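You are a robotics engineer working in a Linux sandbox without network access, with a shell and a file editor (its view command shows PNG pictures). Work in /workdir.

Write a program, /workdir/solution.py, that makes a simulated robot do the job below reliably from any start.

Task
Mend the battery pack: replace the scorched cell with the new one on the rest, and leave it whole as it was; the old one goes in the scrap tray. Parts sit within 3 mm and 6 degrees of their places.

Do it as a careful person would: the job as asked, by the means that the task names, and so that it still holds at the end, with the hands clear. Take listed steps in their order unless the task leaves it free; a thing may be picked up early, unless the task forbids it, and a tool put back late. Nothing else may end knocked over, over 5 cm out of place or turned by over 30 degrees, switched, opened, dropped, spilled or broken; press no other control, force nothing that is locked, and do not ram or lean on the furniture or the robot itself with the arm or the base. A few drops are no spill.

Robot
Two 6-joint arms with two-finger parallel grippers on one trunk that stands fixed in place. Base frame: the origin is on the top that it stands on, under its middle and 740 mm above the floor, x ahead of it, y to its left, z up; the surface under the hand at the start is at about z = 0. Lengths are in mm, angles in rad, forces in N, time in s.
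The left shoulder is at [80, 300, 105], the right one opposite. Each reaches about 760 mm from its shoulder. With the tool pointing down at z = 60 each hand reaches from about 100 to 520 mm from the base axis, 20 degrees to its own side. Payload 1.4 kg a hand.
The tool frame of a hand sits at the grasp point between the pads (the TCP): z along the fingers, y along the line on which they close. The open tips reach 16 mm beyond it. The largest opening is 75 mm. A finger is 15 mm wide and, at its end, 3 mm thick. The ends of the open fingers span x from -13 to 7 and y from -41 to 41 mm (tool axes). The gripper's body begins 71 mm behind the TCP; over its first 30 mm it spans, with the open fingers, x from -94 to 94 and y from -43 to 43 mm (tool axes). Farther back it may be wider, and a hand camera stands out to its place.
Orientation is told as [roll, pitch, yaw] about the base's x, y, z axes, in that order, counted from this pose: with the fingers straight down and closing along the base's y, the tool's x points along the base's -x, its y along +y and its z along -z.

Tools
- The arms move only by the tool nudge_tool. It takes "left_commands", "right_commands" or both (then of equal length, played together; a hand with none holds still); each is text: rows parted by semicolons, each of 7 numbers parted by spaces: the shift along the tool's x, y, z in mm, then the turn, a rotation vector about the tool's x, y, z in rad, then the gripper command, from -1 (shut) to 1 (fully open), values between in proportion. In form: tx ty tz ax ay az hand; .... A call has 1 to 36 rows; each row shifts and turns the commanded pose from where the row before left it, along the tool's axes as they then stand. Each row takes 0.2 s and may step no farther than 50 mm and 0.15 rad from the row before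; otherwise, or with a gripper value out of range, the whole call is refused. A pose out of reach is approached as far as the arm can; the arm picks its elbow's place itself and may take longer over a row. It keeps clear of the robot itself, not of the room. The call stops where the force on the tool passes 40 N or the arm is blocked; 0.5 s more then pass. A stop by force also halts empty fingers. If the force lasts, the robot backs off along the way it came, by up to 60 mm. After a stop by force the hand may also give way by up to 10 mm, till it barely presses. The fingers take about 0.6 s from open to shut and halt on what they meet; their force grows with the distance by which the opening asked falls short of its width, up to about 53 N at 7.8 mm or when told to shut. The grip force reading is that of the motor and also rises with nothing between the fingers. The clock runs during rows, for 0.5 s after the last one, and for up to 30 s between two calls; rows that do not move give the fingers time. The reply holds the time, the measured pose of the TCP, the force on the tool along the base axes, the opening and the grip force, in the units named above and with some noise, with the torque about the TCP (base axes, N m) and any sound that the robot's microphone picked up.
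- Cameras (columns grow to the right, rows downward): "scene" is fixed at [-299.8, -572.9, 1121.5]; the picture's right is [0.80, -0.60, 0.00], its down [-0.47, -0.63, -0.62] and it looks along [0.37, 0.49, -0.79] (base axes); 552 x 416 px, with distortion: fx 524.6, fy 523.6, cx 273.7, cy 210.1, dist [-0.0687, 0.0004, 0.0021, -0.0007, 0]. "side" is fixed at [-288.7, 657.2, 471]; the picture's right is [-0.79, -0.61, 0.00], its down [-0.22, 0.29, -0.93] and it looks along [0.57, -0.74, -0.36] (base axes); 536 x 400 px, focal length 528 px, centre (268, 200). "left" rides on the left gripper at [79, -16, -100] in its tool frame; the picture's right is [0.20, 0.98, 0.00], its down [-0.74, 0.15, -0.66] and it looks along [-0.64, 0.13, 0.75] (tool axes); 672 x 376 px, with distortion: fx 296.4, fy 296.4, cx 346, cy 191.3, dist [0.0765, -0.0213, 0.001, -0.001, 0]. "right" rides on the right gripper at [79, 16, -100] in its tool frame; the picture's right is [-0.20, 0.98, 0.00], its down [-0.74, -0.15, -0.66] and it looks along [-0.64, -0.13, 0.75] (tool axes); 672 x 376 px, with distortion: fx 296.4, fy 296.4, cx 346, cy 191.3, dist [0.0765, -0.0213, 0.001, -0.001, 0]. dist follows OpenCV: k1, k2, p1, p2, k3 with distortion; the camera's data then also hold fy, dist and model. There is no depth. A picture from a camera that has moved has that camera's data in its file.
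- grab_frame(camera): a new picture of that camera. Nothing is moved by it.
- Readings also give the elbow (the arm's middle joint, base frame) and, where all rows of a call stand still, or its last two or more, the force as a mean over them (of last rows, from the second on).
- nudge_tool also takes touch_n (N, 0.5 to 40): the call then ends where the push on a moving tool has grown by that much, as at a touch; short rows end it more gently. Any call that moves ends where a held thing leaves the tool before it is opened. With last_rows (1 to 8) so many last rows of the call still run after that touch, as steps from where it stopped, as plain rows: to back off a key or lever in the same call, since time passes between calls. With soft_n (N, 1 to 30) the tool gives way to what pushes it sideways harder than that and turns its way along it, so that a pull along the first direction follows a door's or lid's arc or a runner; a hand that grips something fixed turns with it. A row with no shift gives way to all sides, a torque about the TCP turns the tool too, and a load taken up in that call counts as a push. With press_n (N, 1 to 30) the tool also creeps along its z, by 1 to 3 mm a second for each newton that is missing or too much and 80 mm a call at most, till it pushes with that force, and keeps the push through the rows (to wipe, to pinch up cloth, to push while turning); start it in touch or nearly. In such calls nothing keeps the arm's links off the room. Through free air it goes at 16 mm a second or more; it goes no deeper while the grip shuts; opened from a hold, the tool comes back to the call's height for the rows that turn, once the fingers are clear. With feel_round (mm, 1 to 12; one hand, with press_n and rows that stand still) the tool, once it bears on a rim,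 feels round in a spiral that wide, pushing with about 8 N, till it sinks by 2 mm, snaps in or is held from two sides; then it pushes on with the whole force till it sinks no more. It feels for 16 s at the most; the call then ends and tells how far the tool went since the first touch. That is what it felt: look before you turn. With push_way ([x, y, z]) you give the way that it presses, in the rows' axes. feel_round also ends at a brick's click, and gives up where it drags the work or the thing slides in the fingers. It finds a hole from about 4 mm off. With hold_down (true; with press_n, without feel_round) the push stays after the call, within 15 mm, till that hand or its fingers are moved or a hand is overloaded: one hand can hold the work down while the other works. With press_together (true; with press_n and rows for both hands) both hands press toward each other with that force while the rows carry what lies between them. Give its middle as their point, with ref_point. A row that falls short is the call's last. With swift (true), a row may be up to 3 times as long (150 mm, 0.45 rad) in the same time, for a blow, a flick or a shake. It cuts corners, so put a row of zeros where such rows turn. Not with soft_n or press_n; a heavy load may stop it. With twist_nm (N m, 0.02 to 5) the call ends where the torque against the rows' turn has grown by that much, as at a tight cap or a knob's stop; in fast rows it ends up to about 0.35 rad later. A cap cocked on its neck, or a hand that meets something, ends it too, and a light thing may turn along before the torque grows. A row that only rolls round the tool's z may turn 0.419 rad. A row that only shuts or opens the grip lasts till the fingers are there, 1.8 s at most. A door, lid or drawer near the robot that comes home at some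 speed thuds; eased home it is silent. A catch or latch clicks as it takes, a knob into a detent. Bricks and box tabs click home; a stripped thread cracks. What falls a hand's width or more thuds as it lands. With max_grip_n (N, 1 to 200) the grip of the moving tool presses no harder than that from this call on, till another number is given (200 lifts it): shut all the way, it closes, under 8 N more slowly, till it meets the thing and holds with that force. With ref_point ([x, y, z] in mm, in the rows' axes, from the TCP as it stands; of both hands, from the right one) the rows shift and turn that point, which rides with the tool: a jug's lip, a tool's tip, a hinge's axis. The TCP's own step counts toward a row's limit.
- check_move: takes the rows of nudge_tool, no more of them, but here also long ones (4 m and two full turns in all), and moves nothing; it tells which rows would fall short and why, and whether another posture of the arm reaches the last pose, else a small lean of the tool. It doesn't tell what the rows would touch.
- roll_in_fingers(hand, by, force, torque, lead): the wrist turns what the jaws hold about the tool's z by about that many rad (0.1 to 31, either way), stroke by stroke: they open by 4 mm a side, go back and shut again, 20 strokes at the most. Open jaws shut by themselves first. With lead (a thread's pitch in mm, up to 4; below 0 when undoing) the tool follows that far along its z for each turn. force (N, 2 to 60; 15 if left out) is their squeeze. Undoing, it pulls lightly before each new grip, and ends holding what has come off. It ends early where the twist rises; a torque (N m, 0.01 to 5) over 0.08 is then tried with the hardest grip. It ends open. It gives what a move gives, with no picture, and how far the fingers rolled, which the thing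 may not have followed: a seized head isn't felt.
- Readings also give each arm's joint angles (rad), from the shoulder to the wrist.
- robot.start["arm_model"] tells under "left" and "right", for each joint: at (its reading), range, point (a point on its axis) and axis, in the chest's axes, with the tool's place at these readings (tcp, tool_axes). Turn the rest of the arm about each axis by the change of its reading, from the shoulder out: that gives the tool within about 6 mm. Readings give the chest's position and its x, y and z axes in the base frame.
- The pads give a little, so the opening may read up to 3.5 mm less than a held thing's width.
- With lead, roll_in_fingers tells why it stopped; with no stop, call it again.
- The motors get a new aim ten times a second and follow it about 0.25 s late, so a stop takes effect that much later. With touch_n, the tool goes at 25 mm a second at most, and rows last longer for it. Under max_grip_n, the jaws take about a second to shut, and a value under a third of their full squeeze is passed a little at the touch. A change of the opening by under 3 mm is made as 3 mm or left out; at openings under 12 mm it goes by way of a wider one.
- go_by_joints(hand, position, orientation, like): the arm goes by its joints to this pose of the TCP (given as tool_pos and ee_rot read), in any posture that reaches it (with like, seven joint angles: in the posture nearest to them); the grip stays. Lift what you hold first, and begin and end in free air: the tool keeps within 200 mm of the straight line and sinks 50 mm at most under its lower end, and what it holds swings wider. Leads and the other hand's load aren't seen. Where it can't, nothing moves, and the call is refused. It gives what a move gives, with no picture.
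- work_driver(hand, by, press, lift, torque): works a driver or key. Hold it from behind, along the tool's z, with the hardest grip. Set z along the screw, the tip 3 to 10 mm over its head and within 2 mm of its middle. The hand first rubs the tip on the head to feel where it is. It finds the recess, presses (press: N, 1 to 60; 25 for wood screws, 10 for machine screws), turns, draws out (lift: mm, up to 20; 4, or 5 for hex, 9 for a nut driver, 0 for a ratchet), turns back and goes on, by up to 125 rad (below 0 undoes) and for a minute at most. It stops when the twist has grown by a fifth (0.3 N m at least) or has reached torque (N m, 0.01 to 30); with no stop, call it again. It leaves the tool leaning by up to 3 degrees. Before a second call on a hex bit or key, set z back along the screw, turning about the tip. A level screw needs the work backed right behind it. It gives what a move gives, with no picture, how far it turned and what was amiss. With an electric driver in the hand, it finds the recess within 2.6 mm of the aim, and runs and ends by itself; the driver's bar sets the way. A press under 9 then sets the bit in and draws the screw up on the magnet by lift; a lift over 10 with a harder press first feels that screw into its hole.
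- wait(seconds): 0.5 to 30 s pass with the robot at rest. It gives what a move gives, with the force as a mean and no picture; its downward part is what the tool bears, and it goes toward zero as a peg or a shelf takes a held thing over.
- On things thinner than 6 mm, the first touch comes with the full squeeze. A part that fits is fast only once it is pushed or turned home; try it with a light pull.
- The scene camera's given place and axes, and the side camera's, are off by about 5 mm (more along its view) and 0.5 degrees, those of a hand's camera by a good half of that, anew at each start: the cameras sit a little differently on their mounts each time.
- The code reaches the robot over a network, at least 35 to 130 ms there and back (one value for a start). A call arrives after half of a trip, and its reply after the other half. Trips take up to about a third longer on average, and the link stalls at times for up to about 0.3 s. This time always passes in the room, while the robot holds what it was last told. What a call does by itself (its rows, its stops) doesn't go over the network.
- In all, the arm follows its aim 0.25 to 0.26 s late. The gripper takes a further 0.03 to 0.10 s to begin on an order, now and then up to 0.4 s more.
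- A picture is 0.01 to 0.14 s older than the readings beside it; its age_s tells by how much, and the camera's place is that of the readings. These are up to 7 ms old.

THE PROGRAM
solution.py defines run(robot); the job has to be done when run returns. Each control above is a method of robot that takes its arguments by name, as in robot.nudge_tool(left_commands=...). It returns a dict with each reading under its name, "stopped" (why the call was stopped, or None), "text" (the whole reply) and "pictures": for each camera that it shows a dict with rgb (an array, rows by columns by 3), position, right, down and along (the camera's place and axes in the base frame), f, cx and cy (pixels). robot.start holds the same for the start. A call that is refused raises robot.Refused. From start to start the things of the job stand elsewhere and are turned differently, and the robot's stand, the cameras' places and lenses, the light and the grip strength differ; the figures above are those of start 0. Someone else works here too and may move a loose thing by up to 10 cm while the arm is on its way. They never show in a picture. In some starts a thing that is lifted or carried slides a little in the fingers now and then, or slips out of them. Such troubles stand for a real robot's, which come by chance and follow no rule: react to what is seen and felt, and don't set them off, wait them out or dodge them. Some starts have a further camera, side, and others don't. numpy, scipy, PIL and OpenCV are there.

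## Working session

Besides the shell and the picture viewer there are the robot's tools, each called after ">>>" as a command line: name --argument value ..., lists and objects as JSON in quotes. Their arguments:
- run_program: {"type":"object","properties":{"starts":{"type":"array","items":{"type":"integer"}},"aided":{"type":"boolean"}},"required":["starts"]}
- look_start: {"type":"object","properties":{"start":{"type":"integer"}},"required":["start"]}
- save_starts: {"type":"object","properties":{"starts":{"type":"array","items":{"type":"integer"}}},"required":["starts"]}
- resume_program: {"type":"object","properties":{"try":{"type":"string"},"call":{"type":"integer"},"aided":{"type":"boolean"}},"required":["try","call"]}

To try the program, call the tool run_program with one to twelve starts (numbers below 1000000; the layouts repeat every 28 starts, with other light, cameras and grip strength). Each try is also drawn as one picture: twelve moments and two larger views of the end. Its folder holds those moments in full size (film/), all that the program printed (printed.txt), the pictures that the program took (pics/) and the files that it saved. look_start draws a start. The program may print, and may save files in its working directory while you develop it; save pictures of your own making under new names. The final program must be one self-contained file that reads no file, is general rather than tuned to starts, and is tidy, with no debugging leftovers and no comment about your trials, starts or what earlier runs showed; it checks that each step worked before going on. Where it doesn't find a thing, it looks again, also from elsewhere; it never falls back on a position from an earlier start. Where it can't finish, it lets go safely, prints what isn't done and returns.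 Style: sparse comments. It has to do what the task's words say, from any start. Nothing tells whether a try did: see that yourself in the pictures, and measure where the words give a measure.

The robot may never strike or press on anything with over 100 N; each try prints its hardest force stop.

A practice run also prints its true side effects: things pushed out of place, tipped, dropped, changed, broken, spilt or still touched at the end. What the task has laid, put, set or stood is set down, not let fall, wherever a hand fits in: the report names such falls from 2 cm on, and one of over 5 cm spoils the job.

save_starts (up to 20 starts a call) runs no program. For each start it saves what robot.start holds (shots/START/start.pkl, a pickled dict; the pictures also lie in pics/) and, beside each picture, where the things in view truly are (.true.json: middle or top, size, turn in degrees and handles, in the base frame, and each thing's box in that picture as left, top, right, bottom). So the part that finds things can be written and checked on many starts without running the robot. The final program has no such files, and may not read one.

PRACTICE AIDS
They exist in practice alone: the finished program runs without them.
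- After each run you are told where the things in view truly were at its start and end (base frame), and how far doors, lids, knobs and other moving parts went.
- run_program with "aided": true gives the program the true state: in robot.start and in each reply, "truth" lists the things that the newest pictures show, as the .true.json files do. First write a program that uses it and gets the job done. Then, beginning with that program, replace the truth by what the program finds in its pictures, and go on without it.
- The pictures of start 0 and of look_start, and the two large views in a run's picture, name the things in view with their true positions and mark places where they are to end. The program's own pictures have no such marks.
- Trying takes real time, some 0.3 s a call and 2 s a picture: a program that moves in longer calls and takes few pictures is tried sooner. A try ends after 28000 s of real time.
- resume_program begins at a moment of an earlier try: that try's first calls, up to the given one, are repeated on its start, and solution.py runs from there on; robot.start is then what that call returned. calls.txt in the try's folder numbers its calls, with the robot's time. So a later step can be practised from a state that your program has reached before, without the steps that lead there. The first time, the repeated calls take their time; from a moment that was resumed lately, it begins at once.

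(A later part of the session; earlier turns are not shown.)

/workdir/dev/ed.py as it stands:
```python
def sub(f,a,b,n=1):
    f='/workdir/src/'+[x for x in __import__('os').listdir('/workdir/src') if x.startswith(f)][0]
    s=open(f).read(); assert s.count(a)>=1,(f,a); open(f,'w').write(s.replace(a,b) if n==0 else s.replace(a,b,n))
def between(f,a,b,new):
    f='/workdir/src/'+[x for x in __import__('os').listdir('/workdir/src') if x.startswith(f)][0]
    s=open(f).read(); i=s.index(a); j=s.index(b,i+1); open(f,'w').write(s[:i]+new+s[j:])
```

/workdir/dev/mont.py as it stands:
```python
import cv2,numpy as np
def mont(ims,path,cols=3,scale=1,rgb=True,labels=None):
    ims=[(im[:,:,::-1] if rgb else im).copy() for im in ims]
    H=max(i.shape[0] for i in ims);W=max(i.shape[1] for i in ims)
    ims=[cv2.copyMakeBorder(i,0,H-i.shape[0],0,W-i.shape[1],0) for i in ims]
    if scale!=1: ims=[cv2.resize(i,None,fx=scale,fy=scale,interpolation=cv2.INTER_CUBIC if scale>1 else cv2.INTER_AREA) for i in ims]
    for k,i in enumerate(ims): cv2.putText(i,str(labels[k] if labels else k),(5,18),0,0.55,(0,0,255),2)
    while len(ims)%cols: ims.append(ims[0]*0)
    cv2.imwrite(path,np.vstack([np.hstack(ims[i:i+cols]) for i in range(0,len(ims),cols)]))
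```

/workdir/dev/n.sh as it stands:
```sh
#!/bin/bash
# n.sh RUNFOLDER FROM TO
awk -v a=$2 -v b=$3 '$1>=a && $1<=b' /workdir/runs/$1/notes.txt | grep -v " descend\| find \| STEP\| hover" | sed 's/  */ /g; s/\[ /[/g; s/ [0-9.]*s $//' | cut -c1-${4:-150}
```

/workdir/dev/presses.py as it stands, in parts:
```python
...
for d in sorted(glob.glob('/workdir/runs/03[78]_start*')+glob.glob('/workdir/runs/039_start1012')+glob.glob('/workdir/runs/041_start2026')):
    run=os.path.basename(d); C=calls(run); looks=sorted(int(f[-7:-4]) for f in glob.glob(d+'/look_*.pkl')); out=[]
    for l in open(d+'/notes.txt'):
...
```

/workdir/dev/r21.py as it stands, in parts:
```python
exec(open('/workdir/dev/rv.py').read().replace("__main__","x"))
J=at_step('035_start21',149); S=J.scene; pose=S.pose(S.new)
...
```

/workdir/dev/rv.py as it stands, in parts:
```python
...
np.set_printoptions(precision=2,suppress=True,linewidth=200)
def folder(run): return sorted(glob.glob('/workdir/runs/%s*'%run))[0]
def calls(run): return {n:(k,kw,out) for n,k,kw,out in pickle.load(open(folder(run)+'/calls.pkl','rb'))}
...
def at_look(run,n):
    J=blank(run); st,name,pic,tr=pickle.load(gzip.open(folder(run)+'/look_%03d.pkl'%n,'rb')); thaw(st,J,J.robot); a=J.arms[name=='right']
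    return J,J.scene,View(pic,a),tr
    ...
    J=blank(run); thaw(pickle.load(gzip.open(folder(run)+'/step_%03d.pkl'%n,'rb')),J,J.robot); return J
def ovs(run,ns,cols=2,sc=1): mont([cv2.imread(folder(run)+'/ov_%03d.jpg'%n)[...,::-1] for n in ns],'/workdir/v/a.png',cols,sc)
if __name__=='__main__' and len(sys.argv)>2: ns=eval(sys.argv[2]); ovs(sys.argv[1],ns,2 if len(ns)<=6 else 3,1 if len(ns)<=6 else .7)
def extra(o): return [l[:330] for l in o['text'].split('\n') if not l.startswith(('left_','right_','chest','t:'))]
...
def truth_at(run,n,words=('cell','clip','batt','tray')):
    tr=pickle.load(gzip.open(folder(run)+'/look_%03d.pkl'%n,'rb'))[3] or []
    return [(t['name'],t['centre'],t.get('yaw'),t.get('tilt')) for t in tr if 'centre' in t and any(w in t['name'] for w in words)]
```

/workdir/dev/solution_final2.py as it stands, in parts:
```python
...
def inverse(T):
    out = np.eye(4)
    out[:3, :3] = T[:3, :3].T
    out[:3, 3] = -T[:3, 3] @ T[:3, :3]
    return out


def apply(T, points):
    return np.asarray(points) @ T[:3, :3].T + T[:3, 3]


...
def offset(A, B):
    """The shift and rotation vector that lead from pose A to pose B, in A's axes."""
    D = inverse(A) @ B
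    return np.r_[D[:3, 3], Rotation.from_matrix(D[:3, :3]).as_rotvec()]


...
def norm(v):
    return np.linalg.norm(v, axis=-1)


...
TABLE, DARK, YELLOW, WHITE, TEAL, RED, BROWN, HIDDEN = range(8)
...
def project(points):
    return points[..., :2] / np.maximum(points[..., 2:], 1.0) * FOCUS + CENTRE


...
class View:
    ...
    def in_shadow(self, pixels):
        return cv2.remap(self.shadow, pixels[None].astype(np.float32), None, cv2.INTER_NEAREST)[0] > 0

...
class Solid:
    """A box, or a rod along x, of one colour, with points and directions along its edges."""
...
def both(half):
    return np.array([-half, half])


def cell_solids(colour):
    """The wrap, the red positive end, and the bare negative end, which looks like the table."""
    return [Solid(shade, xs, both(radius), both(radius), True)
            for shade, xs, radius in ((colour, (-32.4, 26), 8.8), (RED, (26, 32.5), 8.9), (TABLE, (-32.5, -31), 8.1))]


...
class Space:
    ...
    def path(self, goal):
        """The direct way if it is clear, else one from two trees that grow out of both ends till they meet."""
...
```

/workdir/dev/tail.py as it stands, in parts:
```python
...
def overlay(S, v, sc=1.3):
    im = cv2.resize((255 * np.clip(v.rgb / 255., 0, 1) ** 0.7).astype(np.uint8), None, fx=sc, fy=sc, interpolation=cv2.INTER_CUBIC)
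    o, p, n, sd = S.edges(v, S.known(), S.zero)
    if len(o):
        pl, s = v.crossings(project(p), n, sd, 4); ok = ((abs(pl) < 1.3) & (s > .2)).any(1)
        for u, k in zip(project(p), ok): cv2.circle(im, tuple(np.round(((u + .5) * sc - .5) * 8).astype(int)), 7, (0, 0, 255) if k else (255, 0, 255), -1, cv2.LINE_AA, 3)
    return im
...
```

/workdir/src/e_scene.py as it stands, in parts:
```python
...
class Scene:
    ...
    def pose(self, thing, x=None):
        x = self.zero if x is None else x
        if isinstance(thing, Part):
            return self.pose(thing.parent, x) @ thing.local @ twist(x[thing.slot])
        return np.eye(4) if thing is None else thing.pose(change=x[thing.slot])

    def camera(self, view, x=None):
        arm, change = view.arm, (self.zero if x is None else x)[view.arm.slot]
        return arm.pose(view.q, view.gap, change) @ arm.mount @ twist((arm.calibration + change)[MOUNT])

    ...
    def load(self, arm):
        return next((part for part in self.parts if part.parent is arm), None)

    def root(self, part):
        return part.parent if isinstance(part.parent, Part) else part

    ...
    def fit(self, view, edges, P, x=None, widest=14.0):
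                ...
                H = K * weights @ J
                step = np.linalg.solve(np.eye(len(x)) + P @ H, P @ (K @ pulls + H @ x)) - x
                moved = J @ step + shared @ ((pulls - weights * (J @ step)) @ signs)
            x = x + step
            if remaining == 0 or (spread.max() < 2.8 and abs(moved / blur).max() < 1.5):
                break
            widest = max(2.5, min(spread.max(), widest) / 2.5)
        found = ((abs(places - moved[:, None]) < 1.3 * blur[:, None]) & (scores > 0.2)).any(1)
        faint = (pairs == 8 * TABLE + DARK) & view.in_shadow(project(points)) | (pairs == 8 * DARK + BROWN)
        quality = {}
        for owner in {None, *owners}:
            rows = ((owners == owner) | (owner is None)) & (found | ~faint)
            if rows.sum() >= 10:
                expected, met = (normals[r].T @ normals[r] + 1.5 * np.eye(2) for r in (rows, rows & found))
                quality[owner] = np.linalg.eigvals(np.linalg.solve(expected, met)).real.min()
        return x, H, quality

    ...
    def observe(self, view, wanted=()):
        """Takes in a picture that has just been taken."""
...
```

>>> run_program --starts '[2037,2027,2028,2032,2035]' --aided true

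```text
start 2037: the program ran to its end; ended at 949 s after 433 calls; force stops 0; side effects: none; picture: runs/043_start2037/film.png
truly, at the start (base frame, mm): battery shell middle [376.0, 57.0, 8.0], turned 174.0 degrees; cell middle [653.0, -138.0, 9.0], turned -141.0 degrees; battery lid middle [377.0, 64.0, 15.0], turned 174.0 degrees; lid clip middle [480.0, 52.0, 15.0], turned 174.0 degrees; lid clip middle [274.0, 75.0, 15.0], turned 174.0 degrees; scrap tray top [350.0, -98.0, 4.0], turned 155.0 degrees; leaflet middle [558.0, -295.0, 133.0], turned 179.0 degrees; scrap tray middle [350.0, -98.0, 14.0], turned 155.0 degrees
truly, at the end (base frame, mm): battery shell middle [374.0, 57.0, 8.0], turned 174.0 degrees; cell middle [340.0, 67.0, 12.0], turned 174.0 degrees; battery lid middle [375.0, 64.0, 15.0], turned 174.0 degrees; lid clip middle [478.0, 53.0, 15.0], turned 174.0 degrees; lid clip middle [272.0, 75.0, 15.0], turned 173.0 degrees; scorched cell middle [353.0, -101.0, 13.0], turned -175.0 degrees; scrap tray top [350.0, -99.0, 4.0], turned 155.0 degrees
Could not put in the new cell this time: the fingers did not get round the new cell.
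Could not put in the new cell this time: the fingers did not get round the new cell.
Could not put in the new cell this time: the fingers did not get round the new cell.
Could not put in the new cell this time: the new cell is not where it was.
The pack is mended.

start 2027: the program ran to its end; ended at 594 s after 307 calls; force stops 0; side effects: none; picture: runs/043_start2027/film.png
truly, at the start (base frame, mm): battery shell middle [415.0, 174.0, 8.0], turned -66.0 degrees; cell middle [189.0, 244.0, 9.0], turned 92.0 degrees; battery lid middle [409.0, 172.0, 15.0], turned -66.0 degrees; lid clip middle [366.0, 266.0, 15.0], turned -66.0 degrees; lid clip middle [452.0, 77.0, 15.0], turned -66.0 degrees; scrap tray top [454.0, -89.0, 4.0], turned -103.0 degrees; rest middle [370.0, 460.0, 7.0], turned -90.0 degrees; leaflet middle [629.0, 238.0, 133.0], turned -90.0 degrees; scrap tray middle [454.0, -89.0, 14.0], turned -103.0 degrees; orange keycap middle [331.0, 722.0, 12.0], turned -90.0 degrees
truly, at the end (base frame, mm): battery shell middle [412.0, 174.0, 8.0], turned -66.0 degrees; cell middle [420.0, 140.0, 12.0], turned -65.0 degrees; battery lid middle [406.0, 171.0, 15.0], turned -66.0 degrees; lid clip middle [363.0, 266.0, 15.0], turned -66.0 degrees; lid clip middle [449.0, 77.0, 15.0], turned -65.0 degrees; scorched cell middle [455.0, -91.0, 13.0], turned -74.0 degrees; scrap tray top [454.0, -89.0, 4.0], turned -103.0 degrees
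The pack is mended.

start 2028: the program ran to its end; ended at 615 s after 309 calls; force stops 0; side effects: none; picture: runs/043_start2028/film.png
truly, at the start (base frame, mm): battery shell middle [417.0, -17.0, 8.0], turned -119.0 degrees; cell middle [518.0, 329.0, 9.0], turned -139.0 degrees; battery lid middle [411.0, -14.0, 15.0], turned -119.0 degrees; lid clip middle [462.0, 77.0, 15.0], turned -119.0 degrees; lid clip middle [361.0, -105.0, 15.0], turned -119.0 degrees; scrap tray top [388.0, -283.0, 4.0], turned -65.0 degrees; scrap tray middle [388.0, -283.0, 14.0], turned -65.0 degrees; rest middle [370.0, 260.0, 7.0], turned -90.0 degrees; switch plate middle [450.0, 580.0, 16.0], turned -90.0 degrees; keycap board middle [365.0, 580.0, 7.0], turned -90.0 degrees; leaflet middle [635.0, -27.0, 133.0], turned -92.0 degrees
truly, at the end (base frame, mm): battery shell middle [414.0, -15.0, 8.0], turned -119.0 degrees; cell middle [391.0, -42.0, 12.0], turned -119.0 degrees; battery lid middle [408.0, -12.0, 15.0], turned -119.0 degrees; lid clip middle [458.0, 79.0, 15.0], turned -119.0 degrees; lid clip middle [358.0, -103.0, 15.0], turned -119.0 degrees; scorched cell middle [385.0, -283.0, 13.0], turned -95.0 degrees; scrap tray top [386.0, -283.0, 4.0], turned -66.0 degrees; scrap tray middle [386.0, -283.0, 14.0], turned -66.0 degrees; rest middle [370.0, 260.0, 7.0], turned -90.0 degrees
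The pack is mended.

start 2032: the program ran to its end; ended at 562 s after 279 calls; force stops 0; side effects: none; picture: runs/043_start2032/film.png
truly, at the start (base frame, mm): battery shell middle [430.0, -180.0, 8.0], turned -113.0 degrees; cell middle [296.0, -38.0, 9.0], turned 8.0 degrees; battery lid middle [424.0, -178.0, 15.0], turned -113.0 degrees; lid clip middle [466.0, -82.0, 15.0], turned -113.0 degrees; lid clip middle [383.0, -273.0, 15.0], turned -113.0 degrees; scrap tray top [211.0, -339.0, 4.0], turned 111.0 degrees; orange keycap middle [331.0, 322.0, 12.0], turned -90.0 degrees; thumb nut middle [390.0, 380.0, 12.0], turned 0.0 degrees; switch plate middle [450.0, 380.0, 16.0], turned -90.0 degrees; keycap board middle [365.0, 380.0, 7.0], turned -90.0 degrees; purple keycap middle [331.0, 380.0, 12.0], turned -90.0 degrees; red keycap middle [273.0, 322.0, 12.0], turned -90.0 degrees; blue keycap middle [273.0, 380.0, 12.0], turned -90.0 degrees; green keycap middle [331.0, 438.0, 12.0], turned -90.0 degrees; yellow keycap middle [273.0, 438.0, 12.0], turned -90.0 degrees; scrap tray middle [211.0, -339.0, 14.0], turned 111.0 degrees
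truly, at the end (base frame, mm): battery shell middle [429.0, -180.0, 8.0], turned -113.0 degrees; cell middle [409.0, -208.0, 12.0], turned -113.0 degrees; battery lid middle [423.0, -177.0, 15.0], turned -113.0 degrees; lid clip middle [464.0, -82.0, 15.0], turned -114.0 degrees; lid clip middle [382.0, -273.0, 15.0], turned -114.0 degrees; scorched cell middle [207.0, -337.0, 13.0], turned -100.0 degrees; scrap tray top [211.0, -339.0, 4.0], turned 111.0 degrees; red keycap middle [273.0, 322.0, 12.0], turned -90.0 degrees; blue keycap middle [273.0, 380.0, 12.0], turned -90.0 degrees; orange keycap middle [331.0, 322.0, 12.0], turned -90.0 degrees; purple keycap middle [331.0, 380.0, 12.0], turned -90.0 degrees; scrap tray middle [211.0, -339.0, 14.0], turned 111.0 degrees
The pack is mended.

start 2035: the program ran to its end; ended at 777 s after 362 calls; force stops 0; side effects: none; picture: runs/043_start2035/film.png
truly, at the start (base frame, mm): battery shell middle [307.0, 163.0, 8.0], turned -79.0 degrees; cell middle [358.0, 389.0, 9.0], turned 51.0 degrees; battery lid middle [300.0, 162.0, 15.0], turned -79.0 degrees; lid clip middle [282.0, 264.0, 15.0], turned -79.0 degrees; lid clip middle [319.0, 59.0, 15.0], turned -79.0 degrees; scrap tray top [172.0, 12.0, 4.0], turned -155.0 degrees; rest middle [516.0, 346.0, 7.0], turned -135.0 degrees; scrap tray middle [172.0, 12.0, 14.0], turned -155.0 degrees; leaflet middle [545.0, 10.0, 133.0], turned -134.0 degrees; orange keycap middle [674.0, 559.0, 12.0], turned -135.0 degrees; red keycap middle [633.0, 600.0, 12.0], turned -135.0 degrees
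truly, at the end (base frame, mm): battery shell middle [306.0, 163.0, 8.0], turned -80.0 degrees; cell middle [306.0, 128.0, 12.0], turned -80.0 degrees; battery lid middle [299.0, 161.0, 15.0], turned -80.0 degrees; lid clip middle [281.0, 264.0, 15.0], turned -80.0 degrees; lid clip middle [318.0, 59.0, 15.0], turned -80.0 degrees; scorched cell middle [172.0, 13.0, 13.0], turned 55.0 degrees; scrap tray top [172.0, 12.0, 4.0], turned -155.0 degrees
Could not take off a clip this time: the right arm came too near the rest of the robot.
Could not take off a clip this time: the right arm came too near the rest of the robot.
Could not put on the lid this time: the lid did not go on.
Could not put on a clip this time: the clip has to be reached another way.
The pack is mended.
```

```bash
cd /workdir; grep -n "STEP put in the new" runs/043_start2037/notes.txt | head -2; awk '/STEP put in the new/{f=1} f' runs/043_start2037/notes.txt | grep -v "look [lr] pack" | cut -c1-170 | head -90
```

```text
154:162 396.6 STEP put in the new cell
168:176 425.9 STEP put in the new cell
162 396.6 STEP put in the new cell
162 396.6 find pack
162 396.6 pick new cell pack .
162 396.6 find new cell
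164 407.5 close_on right new cell T(8,-3,11|10,t36) 30
164 407.5 hover right new cell T(8,-3,11|10,t36)
166 412.6   look r new cell OK [-0.9  1.3  1.1] [0.2 0.8 0.5] new  0.88 0.2s new(-3,-14,-1|-2)
166 412.6 descend right new cell T(8,-3,11|10,t36) 22 1.2
168 415.4   look r new cell OK [0.5 1.3 0.1] [-0.   0.4  0.1] new  0.74 0.2s new(-3,-14,-1|-1)
171 418.8   settle True [-1.  -0.1 -0.9] [ 0.9  0.6 -0.3]
175 423.7   settle False [-2.9  0.1  3. ] [ 0.5  0.4 -0.2]
175 423.7 SETBACK the fingers did not get round the new cell
175 423.7 recover
175 423.7 withdraw
176 425.9 STEP put in the new cell
176 425.9 find pack
176 425.9 pick new cell pack .
176 425.9 find new cell
176 425.9 close_on right new cell T(8,-3,11|10,t36) 30
176 425.9 hover right new cell T(8,-3,11|10,t36)
178 427.4   look r new cell OK [-0.7  0.3  0.2] [ 0.   0.4 -0.2] new  0.85 0.2s new(-2,-14,-1|-1)
178 427.4 descend right new cell T(8,-3,11|10,t36) 22 1.2
180 429.6   look r new cell MISS [ 0.2 -0.2 -0.2] [-0. -0.  0.]  0.3s new(-2,-14,-1|-1)
182 431.9   look r new cell OK [-1.5 -0.3  1.4] [-0.   0.5 -0. ] new  0.55 0.3s new(-1,-14,-1|0)
184 434.0   look r new cell MISS [ 0.3 -0.2 -0.3] [-0.  -0.1  0. ]  0.4s new(-1,-14,-1|0)
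187 437.6   settle True [ 0.3 -0.1 -2.1] [-0.2  0.6 -0.2]
191 442.6   settle False [2.8 1.9 3.7] [ 0.7 -0.9 -0.1]
191 442.6 SETBACK the fingers did not get round the new cell
191 442.6 recover
191 442.6 withdraw
192 444.8 STEP put in the new cell
192 444.8 find pack
192 444.8 pick new cell pack .
192 444.8 find new cell
192 444.8 survey .
211 507.9 close_on right new cell T(8,-3,11|10,t36) 30
211 507.9 hover right new cell T(8,-3,11|10,t36)
213 513.3   look r new cell OK [-0.2  4.2  1.7] [ 0.5  0.4 -0.7] new  0.79 0.2s new(-4,-12,1|-0)
213 513.3 descend right new cell T(8,-3,11|10,t36) 22 1.2
215 515.9   look r new cell MISS [ 0.1 -0.7 -0.3] [-0.1 -0.1  0.1]  0.3s new(-4,-12,1|-0)
217 518.1   look r new cell OK [-7.1  0.5  0.9] [-0.   1.6 -1.6] new  0.70 0.3s new(4,-8,2|-1)
219 520.4   look r new cell MISS [ 0.1 -0.2 -0.1] [-0. -0.  0.]  0.3s new(4,-8,2|-1)
221 522.8   settle True [-0.8 -0.3  0.3] [-0.2  0.5  0.4]
225 527.8   settle False [1.  2.2 3.4] [ 0.2 -0.2 -0.1]
225 527.8 SETBACK the fingers did not get round the new cell
225 527.8 recover
225 527.8 withdraw
226 530.0 STEP put in the new cell
226 530.0 find pack
226 530.0 pick new cell pack .
226 530.0 find new cell
226 530.0 survey .
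245 591.4 close_on right new cell T(9,-3,11|14,t43) 30
245 591.4 hover right new cell T(9,-3,11|14,t43)
247 597.1   look r new cell OK [-0.7  1.4  1. ] [0.  0.4 0.1] new  0.67 0.2s new(-6,-12,4|-2)
247 597.1 descend right new cell T(9,-3,11|14,t43) 22 1.2
249 599.2   look r new cell MISS [ 0.  -0.1 -0.1] [-0. -0.  0.]  0.3s new(-6,-12,4|-2)
251 601.5   look r new cell MISS [ 0.  -0.1 -0.1] [-0. -0.  0.]  0.3s new(-6,-12,4|-2)
251 601.5 SETBACK the new cell is not where it was
251 601.5 recover
251 601.5 withdraw
252 603.5 STEP put in the new cell
252 603.5 find pack
252 603.5 pick new cell pack .
252 603.5 find new cell
252 603.5 survey .
271 667.7 close_on right new cell T(8,-3,11|10,t36) 30
271 667.7 hover right new cell T(8,-3,11|10,t36)
273 672.9   look r new cell OK [-1.5  0.5  1.2] [0.  0.4 0.2] new  0.75 0.3s new(-6,-12,4|-2)
273 672.9 descend right new cell T(8,-3,11|10,t36) 22 1.2
275 675.8   look r new cell OK [-0.1  0.  -0.3] [-0.1  0.1  0. ] new  0.59 0.2s new(-6,-12,4|-2)
277 678.2   settle True [-0.1  0.5  0.9] [-0.4 -0.4  0.1]
280 682.4   settle True [-0.2 -0.3  2. ] [ 0.  -0.3  0.1]
281 683.9   grip r 0 16.8
282 685.9 park new cell pack .
282 685.9 lay_down right . T(415,70,9|-147,t0)
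284 695.1   look r new cell MISS [ 0. -0. -0.] [-0.  0.  0.] clip 0.89 0.3s new(-2,-7,3|-2)
285 697.4   settle True [ 0.6 -1.9 -0.2] [-0.1  0.5  0.2]
286 699.2 release right . T(415,68,9|-147,t0) .
287 700.8   grip r 31 30.4
289 703.0   look r new cell OK [-3.   1.5 -0.1] [-0. -0.  0.] new  0.88; clip 0.96 0.3s new(0,-6,-0|-2)
289 703.0 find pack
289 703.0 pick new cell pack .
289 703.0 find new cell
290 708.5 close_on left new cell T(2,-0,12|-0,t0) 39.8
290 708.5 hover left new cell T(2,-0,12|-0,t0)
292 712.7   look l new cell OK [-0.8 -3.9 -0.3] [-0.4  0.2  0.1] new  0.92; clip 1.00 0.2s new(-1,-6,0|-2)
292 712.7 descend left new cell T(2,-0,12|-0,t0) 22 1.2
294 715.3   look l new cell OK [-0.5 -1.   1. ] [ 0.  -0.   0.1] new  0.92; clip 0.92 0.2s new(-1,-5,0|-2)
299 720.7   settle False [-1.4  1.  -2.9] [-0.1  0.3  0.2]
```

```bash
cd /workdir; grep -B14 -A3 "SETBACK" runs/043_start2035/notes.txt | cut -c1-170 | head -100
```

```text
 40 130.9 pull_out clip
 40 130.9 find pack
 40 130.9 hold_down left lid T(22,-4,25|-71,t19) 0
 40 130.9 hover left lid T(22,-4,25|-71,t19)
 42 149.0   look l pack OK [ 1.3  1.  -0.3] [ 0.1 -0.1 -0. ] conn+lid+clip+clip 0.90; scra 0.65 0.3s lid(7,-1,1|-1)
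 42 149.0 descend left lid T(22,-4,25|-71,t19) 12 1
 44 151.7   look l pack OK [ 0.2  0.1 -0.6] [-0.1  0.1  0. ] conn+lid+clip+clip 0.83 0.3s lid(7,-1,1|-1)
 45 153.2   settle True [ 0.7 -0.3 -0. ] [ 0.2 -0.  -0. ]
 47 156.8   push l -35 [174.2 -94.4  32.5] F [-1.  2. 31.] other z 445.4 [-0.  1.  0.]
 47 156.8 close_on right clip T(2,0,11|180,t24) 62.9
 47 156.8 hover right clip T(2,0,11|180,t24)
 50 169.9   look r pack OK [ 2.4 -4.   9.5] [-0.   0.5  0.2] lid+clip 0.97; scra 0.94 0.3s lid(7,-1,1|-1)
 50 169.9 descend right clip T(2,0,11|180,t24) 22 1.2
 51 171.9   ! nudge_tool None None REACH
 51 171.9 SETBACK the right arm came too near the rest of the robot
 51 171.9 recover
 51 171.9 withdraw
 54 176.0 STEP take off a clip
 54 176.0 pull_out clip
 54 176.0 find pack
 56 202.1 hold_down left lid T(22,-4,25|-71,t19) 0
 56 202.1 hover left lid T(22,-4,25|-71,t19)
 58 203.8   look l pack OK [-0.2  0.1  0.3] [-0.1 -0.1  0.1] conn+lid+clip+clip 0.93; scra 0.90 0.3s lid(8,-1,1|-1)
 58 203.8 descend left lid T(22,-4,25|-71,t19) 12 1
 60 206.5   look l pack OK [ 0.9 -0.3 -0.9] [-0.1  0.1 -0. ] conn+lid+clip+clip 0.80 0.3s lid(7,-1,1|-1)
 61 208.0   settle True [ 0.7 -0.1 -0. ] [-0.1  0.2 -0. ]
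 63 211.7   push l -35 [175.  -93.9  32.9] F [ 0. -2. 33.] other z 435.1 [-0.  2. -5.]
 63 211.7 close_on right clip T(7,-0,9|-0,t40) 62.9
 63 211.7 hover right clip T(7,-0,9|-0,t40)
 65 216.2   look r pack OK [-0.2  0.3 -2.6] [-0.2 -0.3  0.1] conn+lid+clip+clip 0.79; scra 0.99 0.3s lid(7,-1,1|-0)
 65 216.2 descend right clip T(7,-0,9|-0,t40) 22 1.2
 66 218.7   ! nudge_tool None None REACH
 66 218.7 SETBACK the right arm came too near the rest of the robot
 66 218.7 recover
 66 218.7 withdraw
 70 224.4 STEP take off a clip
--
153 399.3 STEP find the scorched cell
153 399.3 inspect
153 399.3 find pack
155 405.2   look l pack OK [1.8 0.9 0.5] [ 0.1 -0.2 -0.2] pack+conn+cell 0.73; scra 0.96; clip 0.95 0.3s 
155 405.2 STEP take out the scorched cell
155 405.2 pull_out scorched cell scrap tray .
155 405.2 find pack
156 412.9 hold_down right cell T(3,-4,23|-71,t29) 0
156 412.9 hover right cell T(3,-4,23|-71,t29)
158 419.8   look r pack OK [ 0.2 -1.1 -0.2] [ 0.2 -0.   0.1] pack+conn+cell+cell+cell+scor 0.84; scra 0.98; new  0.96; lid 0.68; clip 0.93 0.3s cel(7,-1,1|0)
158 419.8 descend right cell T(3,-4,23|-71,t29) 12 1
160 422.7   look r pack OK [-0.6  0.1  0.2] [ 0.1  0.1 -0.1] pack+conn+cell+cell+cell+scor 0.75; scra 0.98; new  0.96; lid 0.72; clip 0.98 0.3s cel(7,-1,1|-0)
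162 425.3   settle True [-0.1 -0.3 -0.3] [-0.1  0.2 -0.1]
164 428.6   ! nudge_tool None None REACH
164 428.6 SETBACK the right arm came too near the rest of the robot
164 428.6   push r -35 [ 166.9 -113.8   30.7] F [-2.  0. 22.] other z 449.4 [0. 0. 3.]
164 428.6 close_on left scorched cell T(7,-0,12|-0,t24) 30.8
164 428.6 hover left scorched cell T(7,-0,12|-0,t24)
--
223 538.2 descend left lid T(2,-0,14|-0,t0) 22 1.2
225 540.8   look l lid OK [ 0.4 -0.1  0.2] [-0.  -0.1  0.1] lid 0.98; clip 0.96 0.3s lid(10,-1,0|-0)
225 540.8   settle True [ 0.7  0.7 -1.2] [-0.3 -0.2  0.2]
226 543.3   settle True [ 0.6  0.8 -0.2] [-0.3 -0.3  0.2]
227 544.9   grip l 0 33.2
228 547.0 hover left pack T(2,-45,64|-0,t0) 0
230 551.0   look l pack OK [-0.1 -1.1  0.5] [-0.3 -0.  -0.2] lid 0.79; pack+conn+cell+new  0.74; scor 0.57; clip 0.92 0.3s lid(8,-0,-0|-1) cel(7,-2,1|0)
231 553.6 lower left lid T(0,-0,16|0,t0) 8 10
236 559.4   settle True [-0.1  0.1  0.5] [-0.2 -0.1  0.1]
237 561.2 press_in left lid T(0,2,16|0,t0) 8
239 564.3   push l -8 [196.3 -94.7  36.8] F [-1.  2.  7.] other z 436.2 [0. 0. 1.]
240 565.7   push l -3 [196.1 -94.8  37.5] F [-0.  2.  4.] other z 436.2 [0. 0. 1.]
241 565.7   look l lid OK [-0.2 -0.1 -0.2] [ 0.1  0.2 -0.1] lid 0.79; pack+conn 0.81; scra 1.00; scor 0.58; clip 0.96; clip 1.00 0.3s lid(8,-1,-0|-0)
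241 565.7   misfit [ 1.6 -0.8  8.7  1.6 -2.3  7.3]
241 565.7 SETBACK the lid did not go on
241 565.7 recover
241 565.7 withdraw
243 569.5 STEP put on the lid
--
283 629.8   ! nudge_tool None snap 
283 629.8   push l -21 [294.4 -55.5  24.2] F [ 0. -1. 21.] other z 436.7 [ 0. -0.  0.]
284 631.2   push l -3 [295.  -56.8  26.3] F [ 1. -2.  6.] other z 436.7 [-1.  0.  0.]
284 631.2 release left pack T(-104,0,15|0,t0) .
286 634.3   grip l 54 53.9
287 636.3 STEP put on a clip
287 636.3 find clip
287 636.3 find pack
291 650.4   look r pack OK [ 1.9  2.  -0.4] [-0.1 -0.2  0.3] conn+lid 0.96; scra 0.98; clip 1.00 0.3s lid(7,-1,1|0)
291 650.4 pick clip pack .
291 650.4 find clip
291 650.4 close_on right clip T(3,-0,9|-0,t8) 62.9
291 650.4 hover right clip T(3,-0,9|-0,t8)
293 653.0   look r clip OK [-57.7  24.7  -3.7] [-5.9 89.8  6.1] lid+clip 0.82; clip 0.85 0.5s cli(9,-1,0|3)
293 653.0 SETBACK the clip has to be reached another way
293 653.0 recover
293 653.0 withdraw
293 653.0 STEP put on a clip
```

```bash
cd /workdir; dev/n.sh 043_start2035 293 330 170 | head -50; python3 - <<'E'
exec(open('/workdir/dev/rv.py').read().replace("__main__","x"))
print(truth_at('043_start2035',293,('clip',)))
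ims=[cv2.imread(folder(r)+'/ov_%03d.jpg'%n)[...,::-1] for r,n in [('043_start2037',180),('043_start2037',215),('043_start2037',249),('043_start2035',293)]]
mont(ims,'/workdir/v/a.png',2,1)
E
```

```text
293 653.0 look r clip OK [-57.7 24.7 -3.7] [-5.9 89.8 6.1] lid+clip 0.82; clip 0.85 0.5s cli(9,-1,0|3)
293 653.0 SETBACK the clip has to be reached another way
293 653.0 recover
293 653.0 withdraw
293 653.0 stand_up clip
293 653.0 pick clip . .
293 653.0 close_on right clip T(-12,0,7|-0,t50) 62.9
295 656.8 look r clip OK [-0.7 -0. -0.5] [-0.9 0.1 0.2] lid+clip 0.91; clip 0.96 0.3s cli(9,-1,0|5)
297 659.6 look r clip OK [-0.2 -0.2 0.3] [-0.2 -0. 0.1] lid+clip 0.93; clip 1.00 0.2s cli(9,-1,0|14)
298 661.1 settle True [-0.3 0.2 -0.3] [-0.1 -0. -0.1]
300 664.2 settle True [-0.6 -0.1 1.2] [-0.2 0.1 0.1]
301 665.8 grip r 0 40.0
302 667.8 lay_down right . T(276,-273,14|-60,t9)
304 673.8 look r clip OK [-0.6 0.4 0.3] [0.2 -0.1 0.1] clip 0.95 0.2s cli(5,-3,-1|-0)
305 676.2 settle True [-0.9 0. 0.8] [-0.1 -0.1 0.1]
306 678.0 release right . T(276,-273,13|-60,t0) .
307 679.6 grip r 54 53.7
309 681.7 look r clip OK [-4.3 1.4 0.2] [0. -0. -1.8] clip 1.00 0.2s cli(5,-4,0|-0)
309 681.7 pick clip pack .
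309 681.7 close_on right clip T(1,-0,10|-0,t8) 62.9
311 684.4 look r clip OK [0. 0.7 -0.3] [-0.1 0.1 0.3] lid 1.00; clip 0.95 0.3s cli(6,-3,0|-0)
313 687.1 look r clip OK [0.3 0.1 -0.2] [0. 0. -0.] clip 0.88 0.2s cli(6,-4,-0|-0)
314 688.5 settle True [-0.5 0.1 -0.3] [-0.4 -0.2 -0. ]
315 690.6 settle True [0.5 -1.2 -1.8] [-0.1 -0.1 -0. ]
316 692.2 grip r 0 39.8
319 699.5 look r pack OK [-0.2 -2.2 -0.2] [-0.2 -0. -0.1] clip 0.95; lid 1.00; scra 0.89 0.4s lid(6,-2,1|0) cli(5,-3,1|0)
321 701.8 look r pack OK [0.4 0. 0.1] [0. -0.1 -0. ] clip 1.00; lid 1.00; scra 0.91 0.2s lid(6,-2,1|0) cli(5,-3,1|0)
321 701.8 settle True [0.6 -0.1 0.6] [0.1 -0.4 0.3]
321 701.8 lower right clip T(104,0,15|0,t0) 22 7
325 706.9 settle True [0.3 0.1 -0.3] [-0.3 -0.4 0. ]
327 710.6 misfit [1. 0.5 4.3 1. 0.5 4.4]
328 710.6 look r pack OK [0.2 0.2 0.2] [0. -0. -0.] clip 0.97; lid 1.00 0.3s lid(6,-2,1|0) cli(6,-2,-0|0)
330 713.1 settle True [-0. -0.3 -0.4] [0.1 0.3 -0.1]
330 713.1 press_in right clip T(104,0,15|0,t0) 35
[('lid clip', [329.0, -189.0, 9.0], -146.0, 90), ('lid clip', [288.0, -57.0, 15.0], 21.0, 0)]
```

View /workdir/v/a.png

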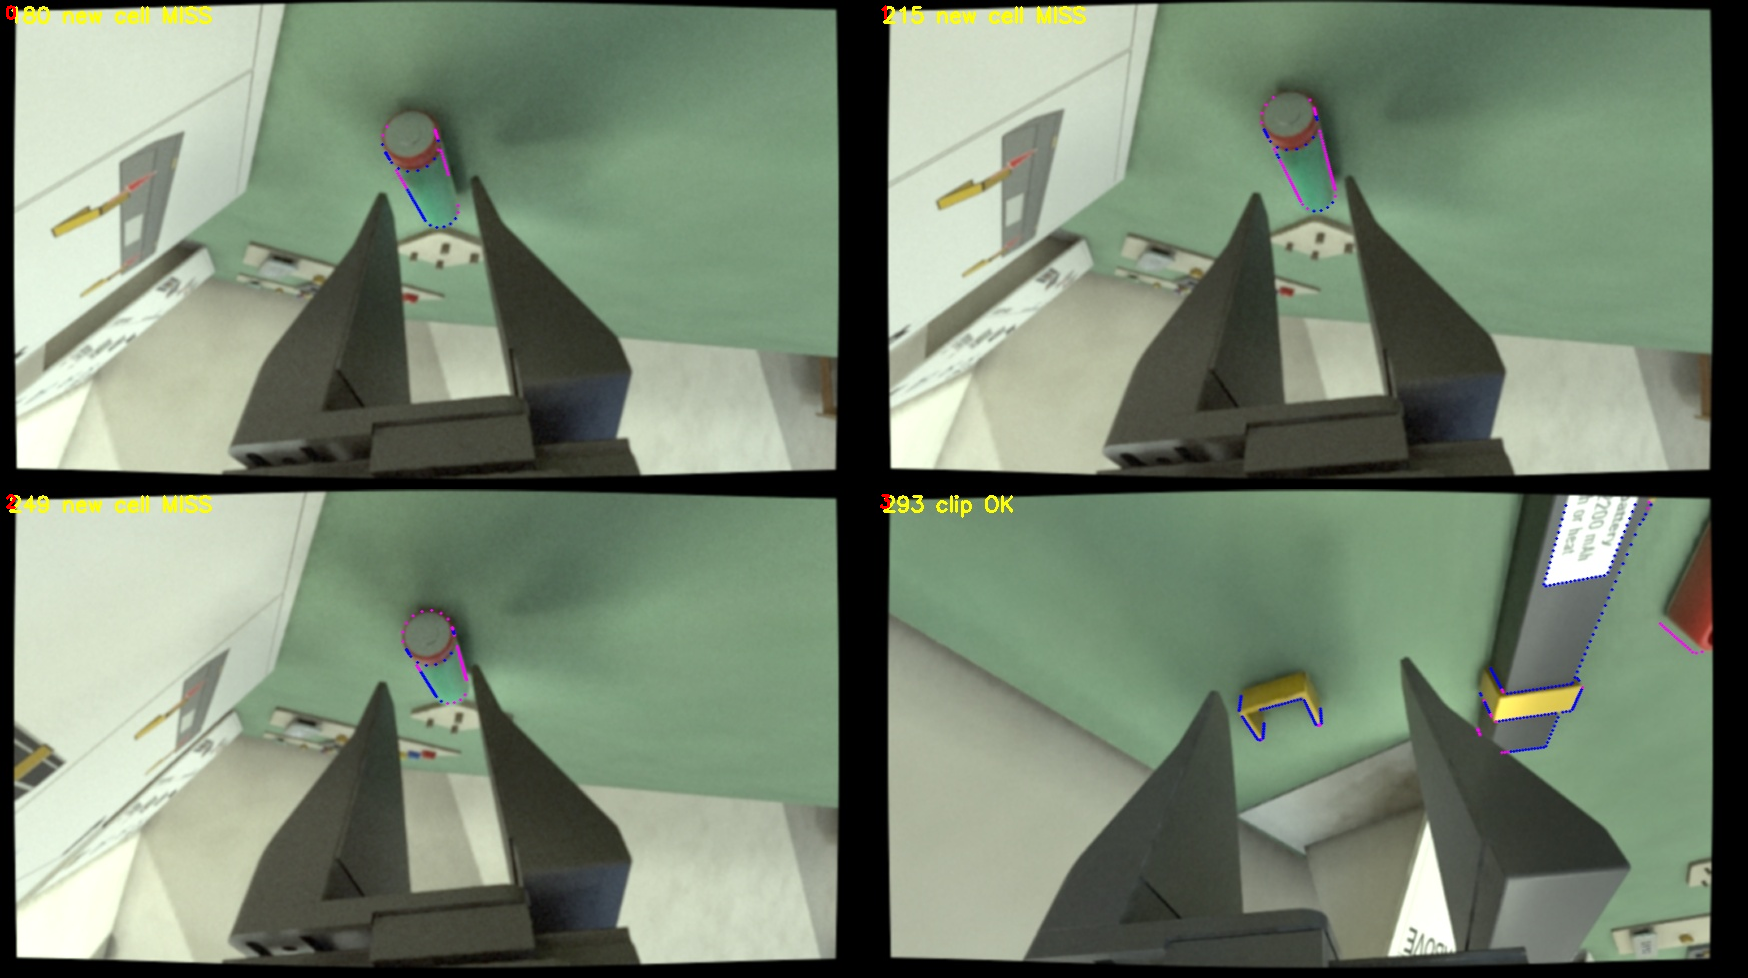

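```bash
cd /workdir; python3 - <<'E'
exec(open('/workdir/dev/rv.py').read().replace("__main__","x"))
last=None
for f in sorted(glob.glob(folder('043_start2035')+'/look_*.pkl')):
    n=int(f[-7:-4]); t=[x[1:] for x in truth_at('043_start2035',n,('clip',)) if x[1][1]<-120]
    if t and t!=last: print(n,t); last=t
E
grep -n "STEP\|hold_down\|lay_down" runs/043_start2035/notes.txt | cut -d: -f2- | cut -c1-90 | tr '\n' ';'
cat > dev/reg_cell.py <<'E'
exec(open('/workdir/dev/rv.py').read().replace("__main__","x"))
import re
out={}
for d in sorted(glob.glob('/workdir/runs/03[5-9]_*')+glob.glob('/workdir/runs/04[13]_*')):
    if not os.path.exists(d+'/notes.txt'): continue
    run=os.path.basename(d)
    for l in open(d+'/notes.txt'):
        m=re.match(r'\s*(\d+)\s+\S+\s+look \w (new cell|scorched cell) ',l)
        if not m or not os.path.exists(d+'/look_%03d.pkl'%int(m[1])): continue
        try: J,S,v,tr=at_look(run+'*'*0,int(m[1]))
        except Exception as e: continue
        p=S.new if m[2]=='new cell' else S.old
        for q in S.parts: q.dropped=getattr(q,'dropped',False)
        S.observe(v,[S.root(p)]); ts=[t for t in tr or [] if t['name']==('cell' if p is S.new else 'scorched cell') and 'centre' in t]
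        out[run,int(m[1])]=(p.name,p.seen is v,None if p.local is None else S.pose(p)[:3,3],None if not ts or p.local is None else min(norm(S.pose(p)[:3,3]-t['centre']) for t in ts))
pickle.dump(out,open(sys.argv[1],'wb')); print(len(out),sum(o[1] for o in out.values()))
E
sed -i "s#def folder(run): return sorted(glob.glob('/workdir/runs/%s\*'%run))\[0\]#def folder(run): return sorted(glob.glob('/workdir/runs/%s*'%run),key=len)[0]#" dev/rv.py; echo; timeout 500 python3 dev/reg_cell.py v/cell0.pkl
```

```text
34 [([92.0, -125.0, 54.0], 23.0, 2)]
40 [([92.0, -130.0, 15.0], 23.0, 0)]
50 [([92.0, -131.0, 15.0], 23.0, 0)]
99 [([92.0, -133.0, 59.0], 23.0, 0)]
102 [([266.0, -189.0, 54.0], 22.0, 0)]
107 [([268.0, -187.0, 13.0], 22.0, 0)]
293 [([329.0, -189.0, 9.0], -146.0, 90)]
304 [([270.0, -270.0, 59.0], 120.0, 9)]
309 [([270.0, -265.0, 13.0], 119.0, 0)]
319 [([99.0, -136.0, 59.0], 21.0, 1)]
321 [([96.0, -132.0, 45.0], 21.0, 0)]
328 [([94.0, -133.0, 19.0], 21.0, 1)]
340 [([94.0, -132.0, 15.0], 21.0, 0)]
 22  68.2 STEP take off a clip; 32 115.6 lay_down left . T(195,-90,0|-158,t0); 40 130.9 hold_down left lid T(22,-4,25|-71,t19) 0; 54 176.0 STEP take off a clip; 56 202.1 hold_down left lid T(22,-4,25|-71,t19) 0; 70 224.4 STEP take off a clip; 71 241.1 hold_down left lid T(19,-4,24|-71,t29) 0; 99 279.3 STEP put the clip aside;100 285.4 lay_down right . T(275,-190,13|-158,t0);107 296.7 STEP take off a clip;107 296.7 hold_down right lid T(-18,2,24|90,t29) 0;130 345.9 STEP put the clip aside;131 354.0 lay_down left . T(295,150,13|-135,t0);138 366.5 STEP take off the lid;146 385.9 STEP put the lid aside;146 385.9 lay_down left . T(315,250,10|179,t0);153 399.3 STEP find the scorched cell;155 405.2 STEP take out the scorched cell;156 412.9 hold_down right cell T(3,-4,23|-71,t29) 0;185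 461.1 STEP lay the scorched cell in the tray;186 470.3 lay_down left scrap tray T(0,0,13|30,t0);193 480.9 STEP put in the new cell;221 534.1 STEP put on the lid;243 569.5 STEP put on the lid;256 588.1 STEP put on a clip;287 636.3 STEP put on a clip;293 653.0 STEP put on a clip;302 667.8 lay_down right . T(276,-273,14|-60,t9);309 681.7 STEP put on a clip;337 723.6 STEP put the pack back;349 745.7 lay_down left . T(309,158,0|100,t0);359 766.2 STEP check the tray;361 769.8 STEP None;
249 218
```

```bash
cd /workdir; python3 - <<'E'
exec(open('/workdir/dev/ed.py').read())
between('d','def cell_solids(colour):','SHELL = [','''def cell_solids(colour):
    """The wrap, the red band at the positive end, and the bare faces, which look like the table."""
    pieces = (colour, (-32.4, 26), 8.8), (RED, (26, 32.4), 8.9), (TABLE, (-32.5, -31), 8.1), (TABLE, (31, 32.5), 8.1)
    return [Solid(shade, xs, both(radius), both(radius), True) for shade, xs, radius in pieces]


''')
E
timeout 280 python3 dev/reg_cell.py v/cell1.pkl
python3 - <<'E'
exec(open('/workdir/dev/ed.py').read())
sub('e','''        faint = (pairs == 8 * TABLE + DARK) & view.in_shadow(project(points)) | (pairs == 8 * DARK + BROWN)''','''        faint = np.isin(pairs - 8 * TABLE, (DARK, TEAL)) & view.in_shadow(project(points)) | (pairs == 8 * DARK + BROWN)''')
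E
timeout 280 python3 dev/reg_cell.py v/cell2.pkl
python3 - <<'E'
import pickle,numpy as np
A,B,C=[pickle.load(open('/workdir/v/cell%d.pkl'%i,'rb')) for i in range(3)]
for k in A:
    a,b,c=A[k],B[k],C[k]
    d=0 if a[2] is None or c[2] is None else np.linalg.norm(a[2]-c[2])
    if len({a[1],b[1],c[1]})>1 or d>1.2: print(k,a[0],a[1],b[1],c[1],round(d,1),[None if x[3] is None else round(x[3],1) for x in (a,b,c)])
print('still missed',[(k[0][-6:],k[1],C[k][0][:3]) for k in C if not C[k][1]])
E
```

```text
249 221
249 226
('035_start11', 319) scorched cell True True True 6.5 [np.float64(9.8), np.float64(4.5), np.float64(4.5)]
('035_start12', 170) new cell False True True 1.1 [np.float64(15.5), np.float64(15.4), np.float64(15.4)]
('035_start13', 156) scorched cell True True True 6.9 [np.float64(6.5), np.float64(1.3), np.float64(1.3)]
('035_start21', 166) new cell False True True 0.7 [np.float64(3.2), np.float64(2.9), np.float64(2.9)]
('035_start21', 317) scorched cell True False False 3.7 [np.float64(6.0), np.float64(4.5), np.float64(4.5)]
('035_start6', 155) scorched cell True True True 6.8 [np.float64(19.4), np.float64(18.4), np.float64(18.4)]
('036_start10', 154) scorched cell False True True 0.3 [np.float64(5.5), np.float64(5.8), np.float64(5.8)]
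('036_start14', 252) scorched cell False True True 1.3 [np.float64(11.1), np.float64(11.4), np.float64(11.4)]
('036_start18', 152) scorched cell True True True 8.2 [np.float64(7.8), np.float64(6.0), np.float64(6.0)]
('036_start19', 177) scorched cell True True True 7.1 [np.float64(7.0), np.float64(10.4), np.float64(10.4)]
('036_start5', 205) scorched cell True True True 6.7 [np.float64(15.5), np.float64(17.2), np.float64(17.2)]
('036_start5', 376) scorched cell True False False 0.1 [np.float64(15.6), np.float64(15.6), np.float64(15.6)]
('037_start19', 178) scorched cell True True True 6.8 [np.float64(6.3), np.float64(9.9), np.float64(9.9)]
('037_start23', 170) scorched cell True True True 8.0 [np.float64(1.5), np.float64(7.5), np.float64(7.5)]
('037_start27', 155) scorched cell True True True 6.7 [np.float64(5.9), np.float64(10.5), np.float64(10.5)]
('038_start1008', 151) scorched cell True True True 7.5 [np.float64(3.5), np.float64(6.1), np.float64(6.1)]
('038_start1010', 282) scorched cell True False False 0.8 [np.float64(1.6), np.float64(0.8), np.float64(0.8)]
('038_start1028', 305) scorched cell True False False 7.9 [np.float64(7.3), np.float64(9.4), np.float64(9.4)]
('038_start1031', 156) scorched cell True True True 8.7 [np.float64(2.3), np.float64(8.4), np.float64(8.4)]
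('038_start23', 155) scorched cell True True True 9.4 [np.float64(2.5), np.float64(9.6), np.float64(9.6)]
('039_start1009', 212) scorched cell True True True 2.5 [np.float64(3.4), np.float64(2.2), np.float64(2.2)]
('039_start1012', 222) scorched cell True True True 5.5 [np.float64(12.4), np.float64(12.2), np.float64(12.2)]
('041_start2019', 147) scorched cell False True True 0.4 [np.float64(11.3), np.float64(11.4), np.float64(11.4)]
('043_start2027', 158) scorched cell True False False 1.9 [np.float64(15.6), np.float64(16.7), np.float64(16.7)]
('043_start2028', 165) new cell False True True 0.7 [np.float64(15.0), np.float64(15.7), np.float64(15.7)]
('043_start2035', 193) scorched cell True True True 5.3 [np.float64(7.0), np.float64(9.4), np.float64(9.4)]
('043_start2037', 180) new cell False False True 0.3 [np.float64(14.6), np.float64(14.6), np.float64(14.7)]
('043_start2037', 184) new cell False False True 5.3 [np.float64(14.5), np.float64(14.5), np.float64(16.8)]
('043_start2037', 215) new cell False False True 0.2 [np.float64(12.4), np.float64(12.4), np.float64(12.5)]
('043_start2037', 217) new cell True True True 1.3 [np.float64(9.2), np.float64(9.3), np.float64(9.3)]
('043_start2037', 219) new cell False True True 5.0 [np.float64(9.2), np.float64(10.6), np.float64(10.6)]
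('043_start2037', 249) new cell False False True 0.2 [np.float64(13.6), np.float64(13.6), np.float64(13.7)]
('043_start2037', 251) new cell False True True 0.2 [np.float64(13.6), np.float64(13.7), np.float64(13.7)]
('043_start2037', 284) new cell False False True 0.5 [np.float64(7.7), np.float64(7.7), np.float64(8.0)]
still missed [('tart11', 153, 'sco'), ('tart12', 156, 'sco'), ('tart21', 149, 'sco'), ('tart21', 317, 'sco'), ('tart10', 415, 'sco'), ('tart15', 148, 'sco'), ('tart16', 220, 'sco'), ('tart17', 149, 'sco'), ('tart17', 153, 'new'), ('tart17', 308, 'sco'), ('tart17', 310, 'sco'), ('start5', 373, 'sco'), ('start5', 376, 'sco'), ('tart22', 146, 'sco'), ('tart25', 145, 'sco'), ('rt1010', 146, 'sco'), ('rt1010', 282, 'sco'), ('rt1028', 305, 'sco'), ('rt2022', 151, 'sco'), ('rt2027', 158, 'sco'), ('rt2032', 145, 'sco'), ('rt2037', 162, 'sco'), ('rt2037', 429, 'sco')]
```

```bash
cd /workdir; python3 - <<'E'
exec(open('/workdir/dev/rv.py').read().replace("__main__","x"))
ims=[]
for run,n in [('038_start23',155),('038_start1031',156),('035_start13',156),('038_start1028',305)]:
    for new in (0,1):
        J,S,v,tr=at_look(run,n)
        for q in S.parts: q.dropped=getattr(q,'dropped',False)
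        if not new: S.old.solids=[Solid(s,xs,both(r),both(r),True) for s,xs,r in ((BROWN,(-32.4,26),8.8),(RED,(26,32.5),8.9),(TABLE,(-32.5,-31),8.1))]
        b=S.pose(S.old); S.observe(v,[S.old]); print(run,new,offset(b,S.pose(S.old)),S.old.seen is v)
        im=overlay(S,v,2.5); c=(project(apply(inverse(S.camera(v)),S.pose(S.old)[:3,3]))*2.5).astype(int)
        im=np.pad(im,((220,220),(220,220),(0,0))); ims.append(im[c[1]:c[1]+440,c[0]:c[0]+440].copy())
mont(ims,'/workdir/v/a.png',4,1)
E
```

```text
038_start23 0 [-1.87  2.65  0.07  0.   -0.    0.01] True
038_start23 1 [ 5.36  2.21  6.04  0.   -0.05  0.  ] True
038_start1031 0 [-1.35  2.31  0.08  0.   -0.    0.  ] True
038_start1031 1 [ 5.3   1.88  5.67 -0.   -0.06 -0.  ] True
035_start13 0 [ 3.7  -1.25  4.97 -0.   -0.06 -0.01] True
035_start13 1 [-1.12 -0.43  0.03  0.   -0.    0.  ] True
038_start1028 0 [ 0.05 -0.03 -0.01 -0.   -0.    0.  ] False
038_start1028 1 [ 0.05 -0.03 -0.01 -0.   -0.    0.  ] False
```

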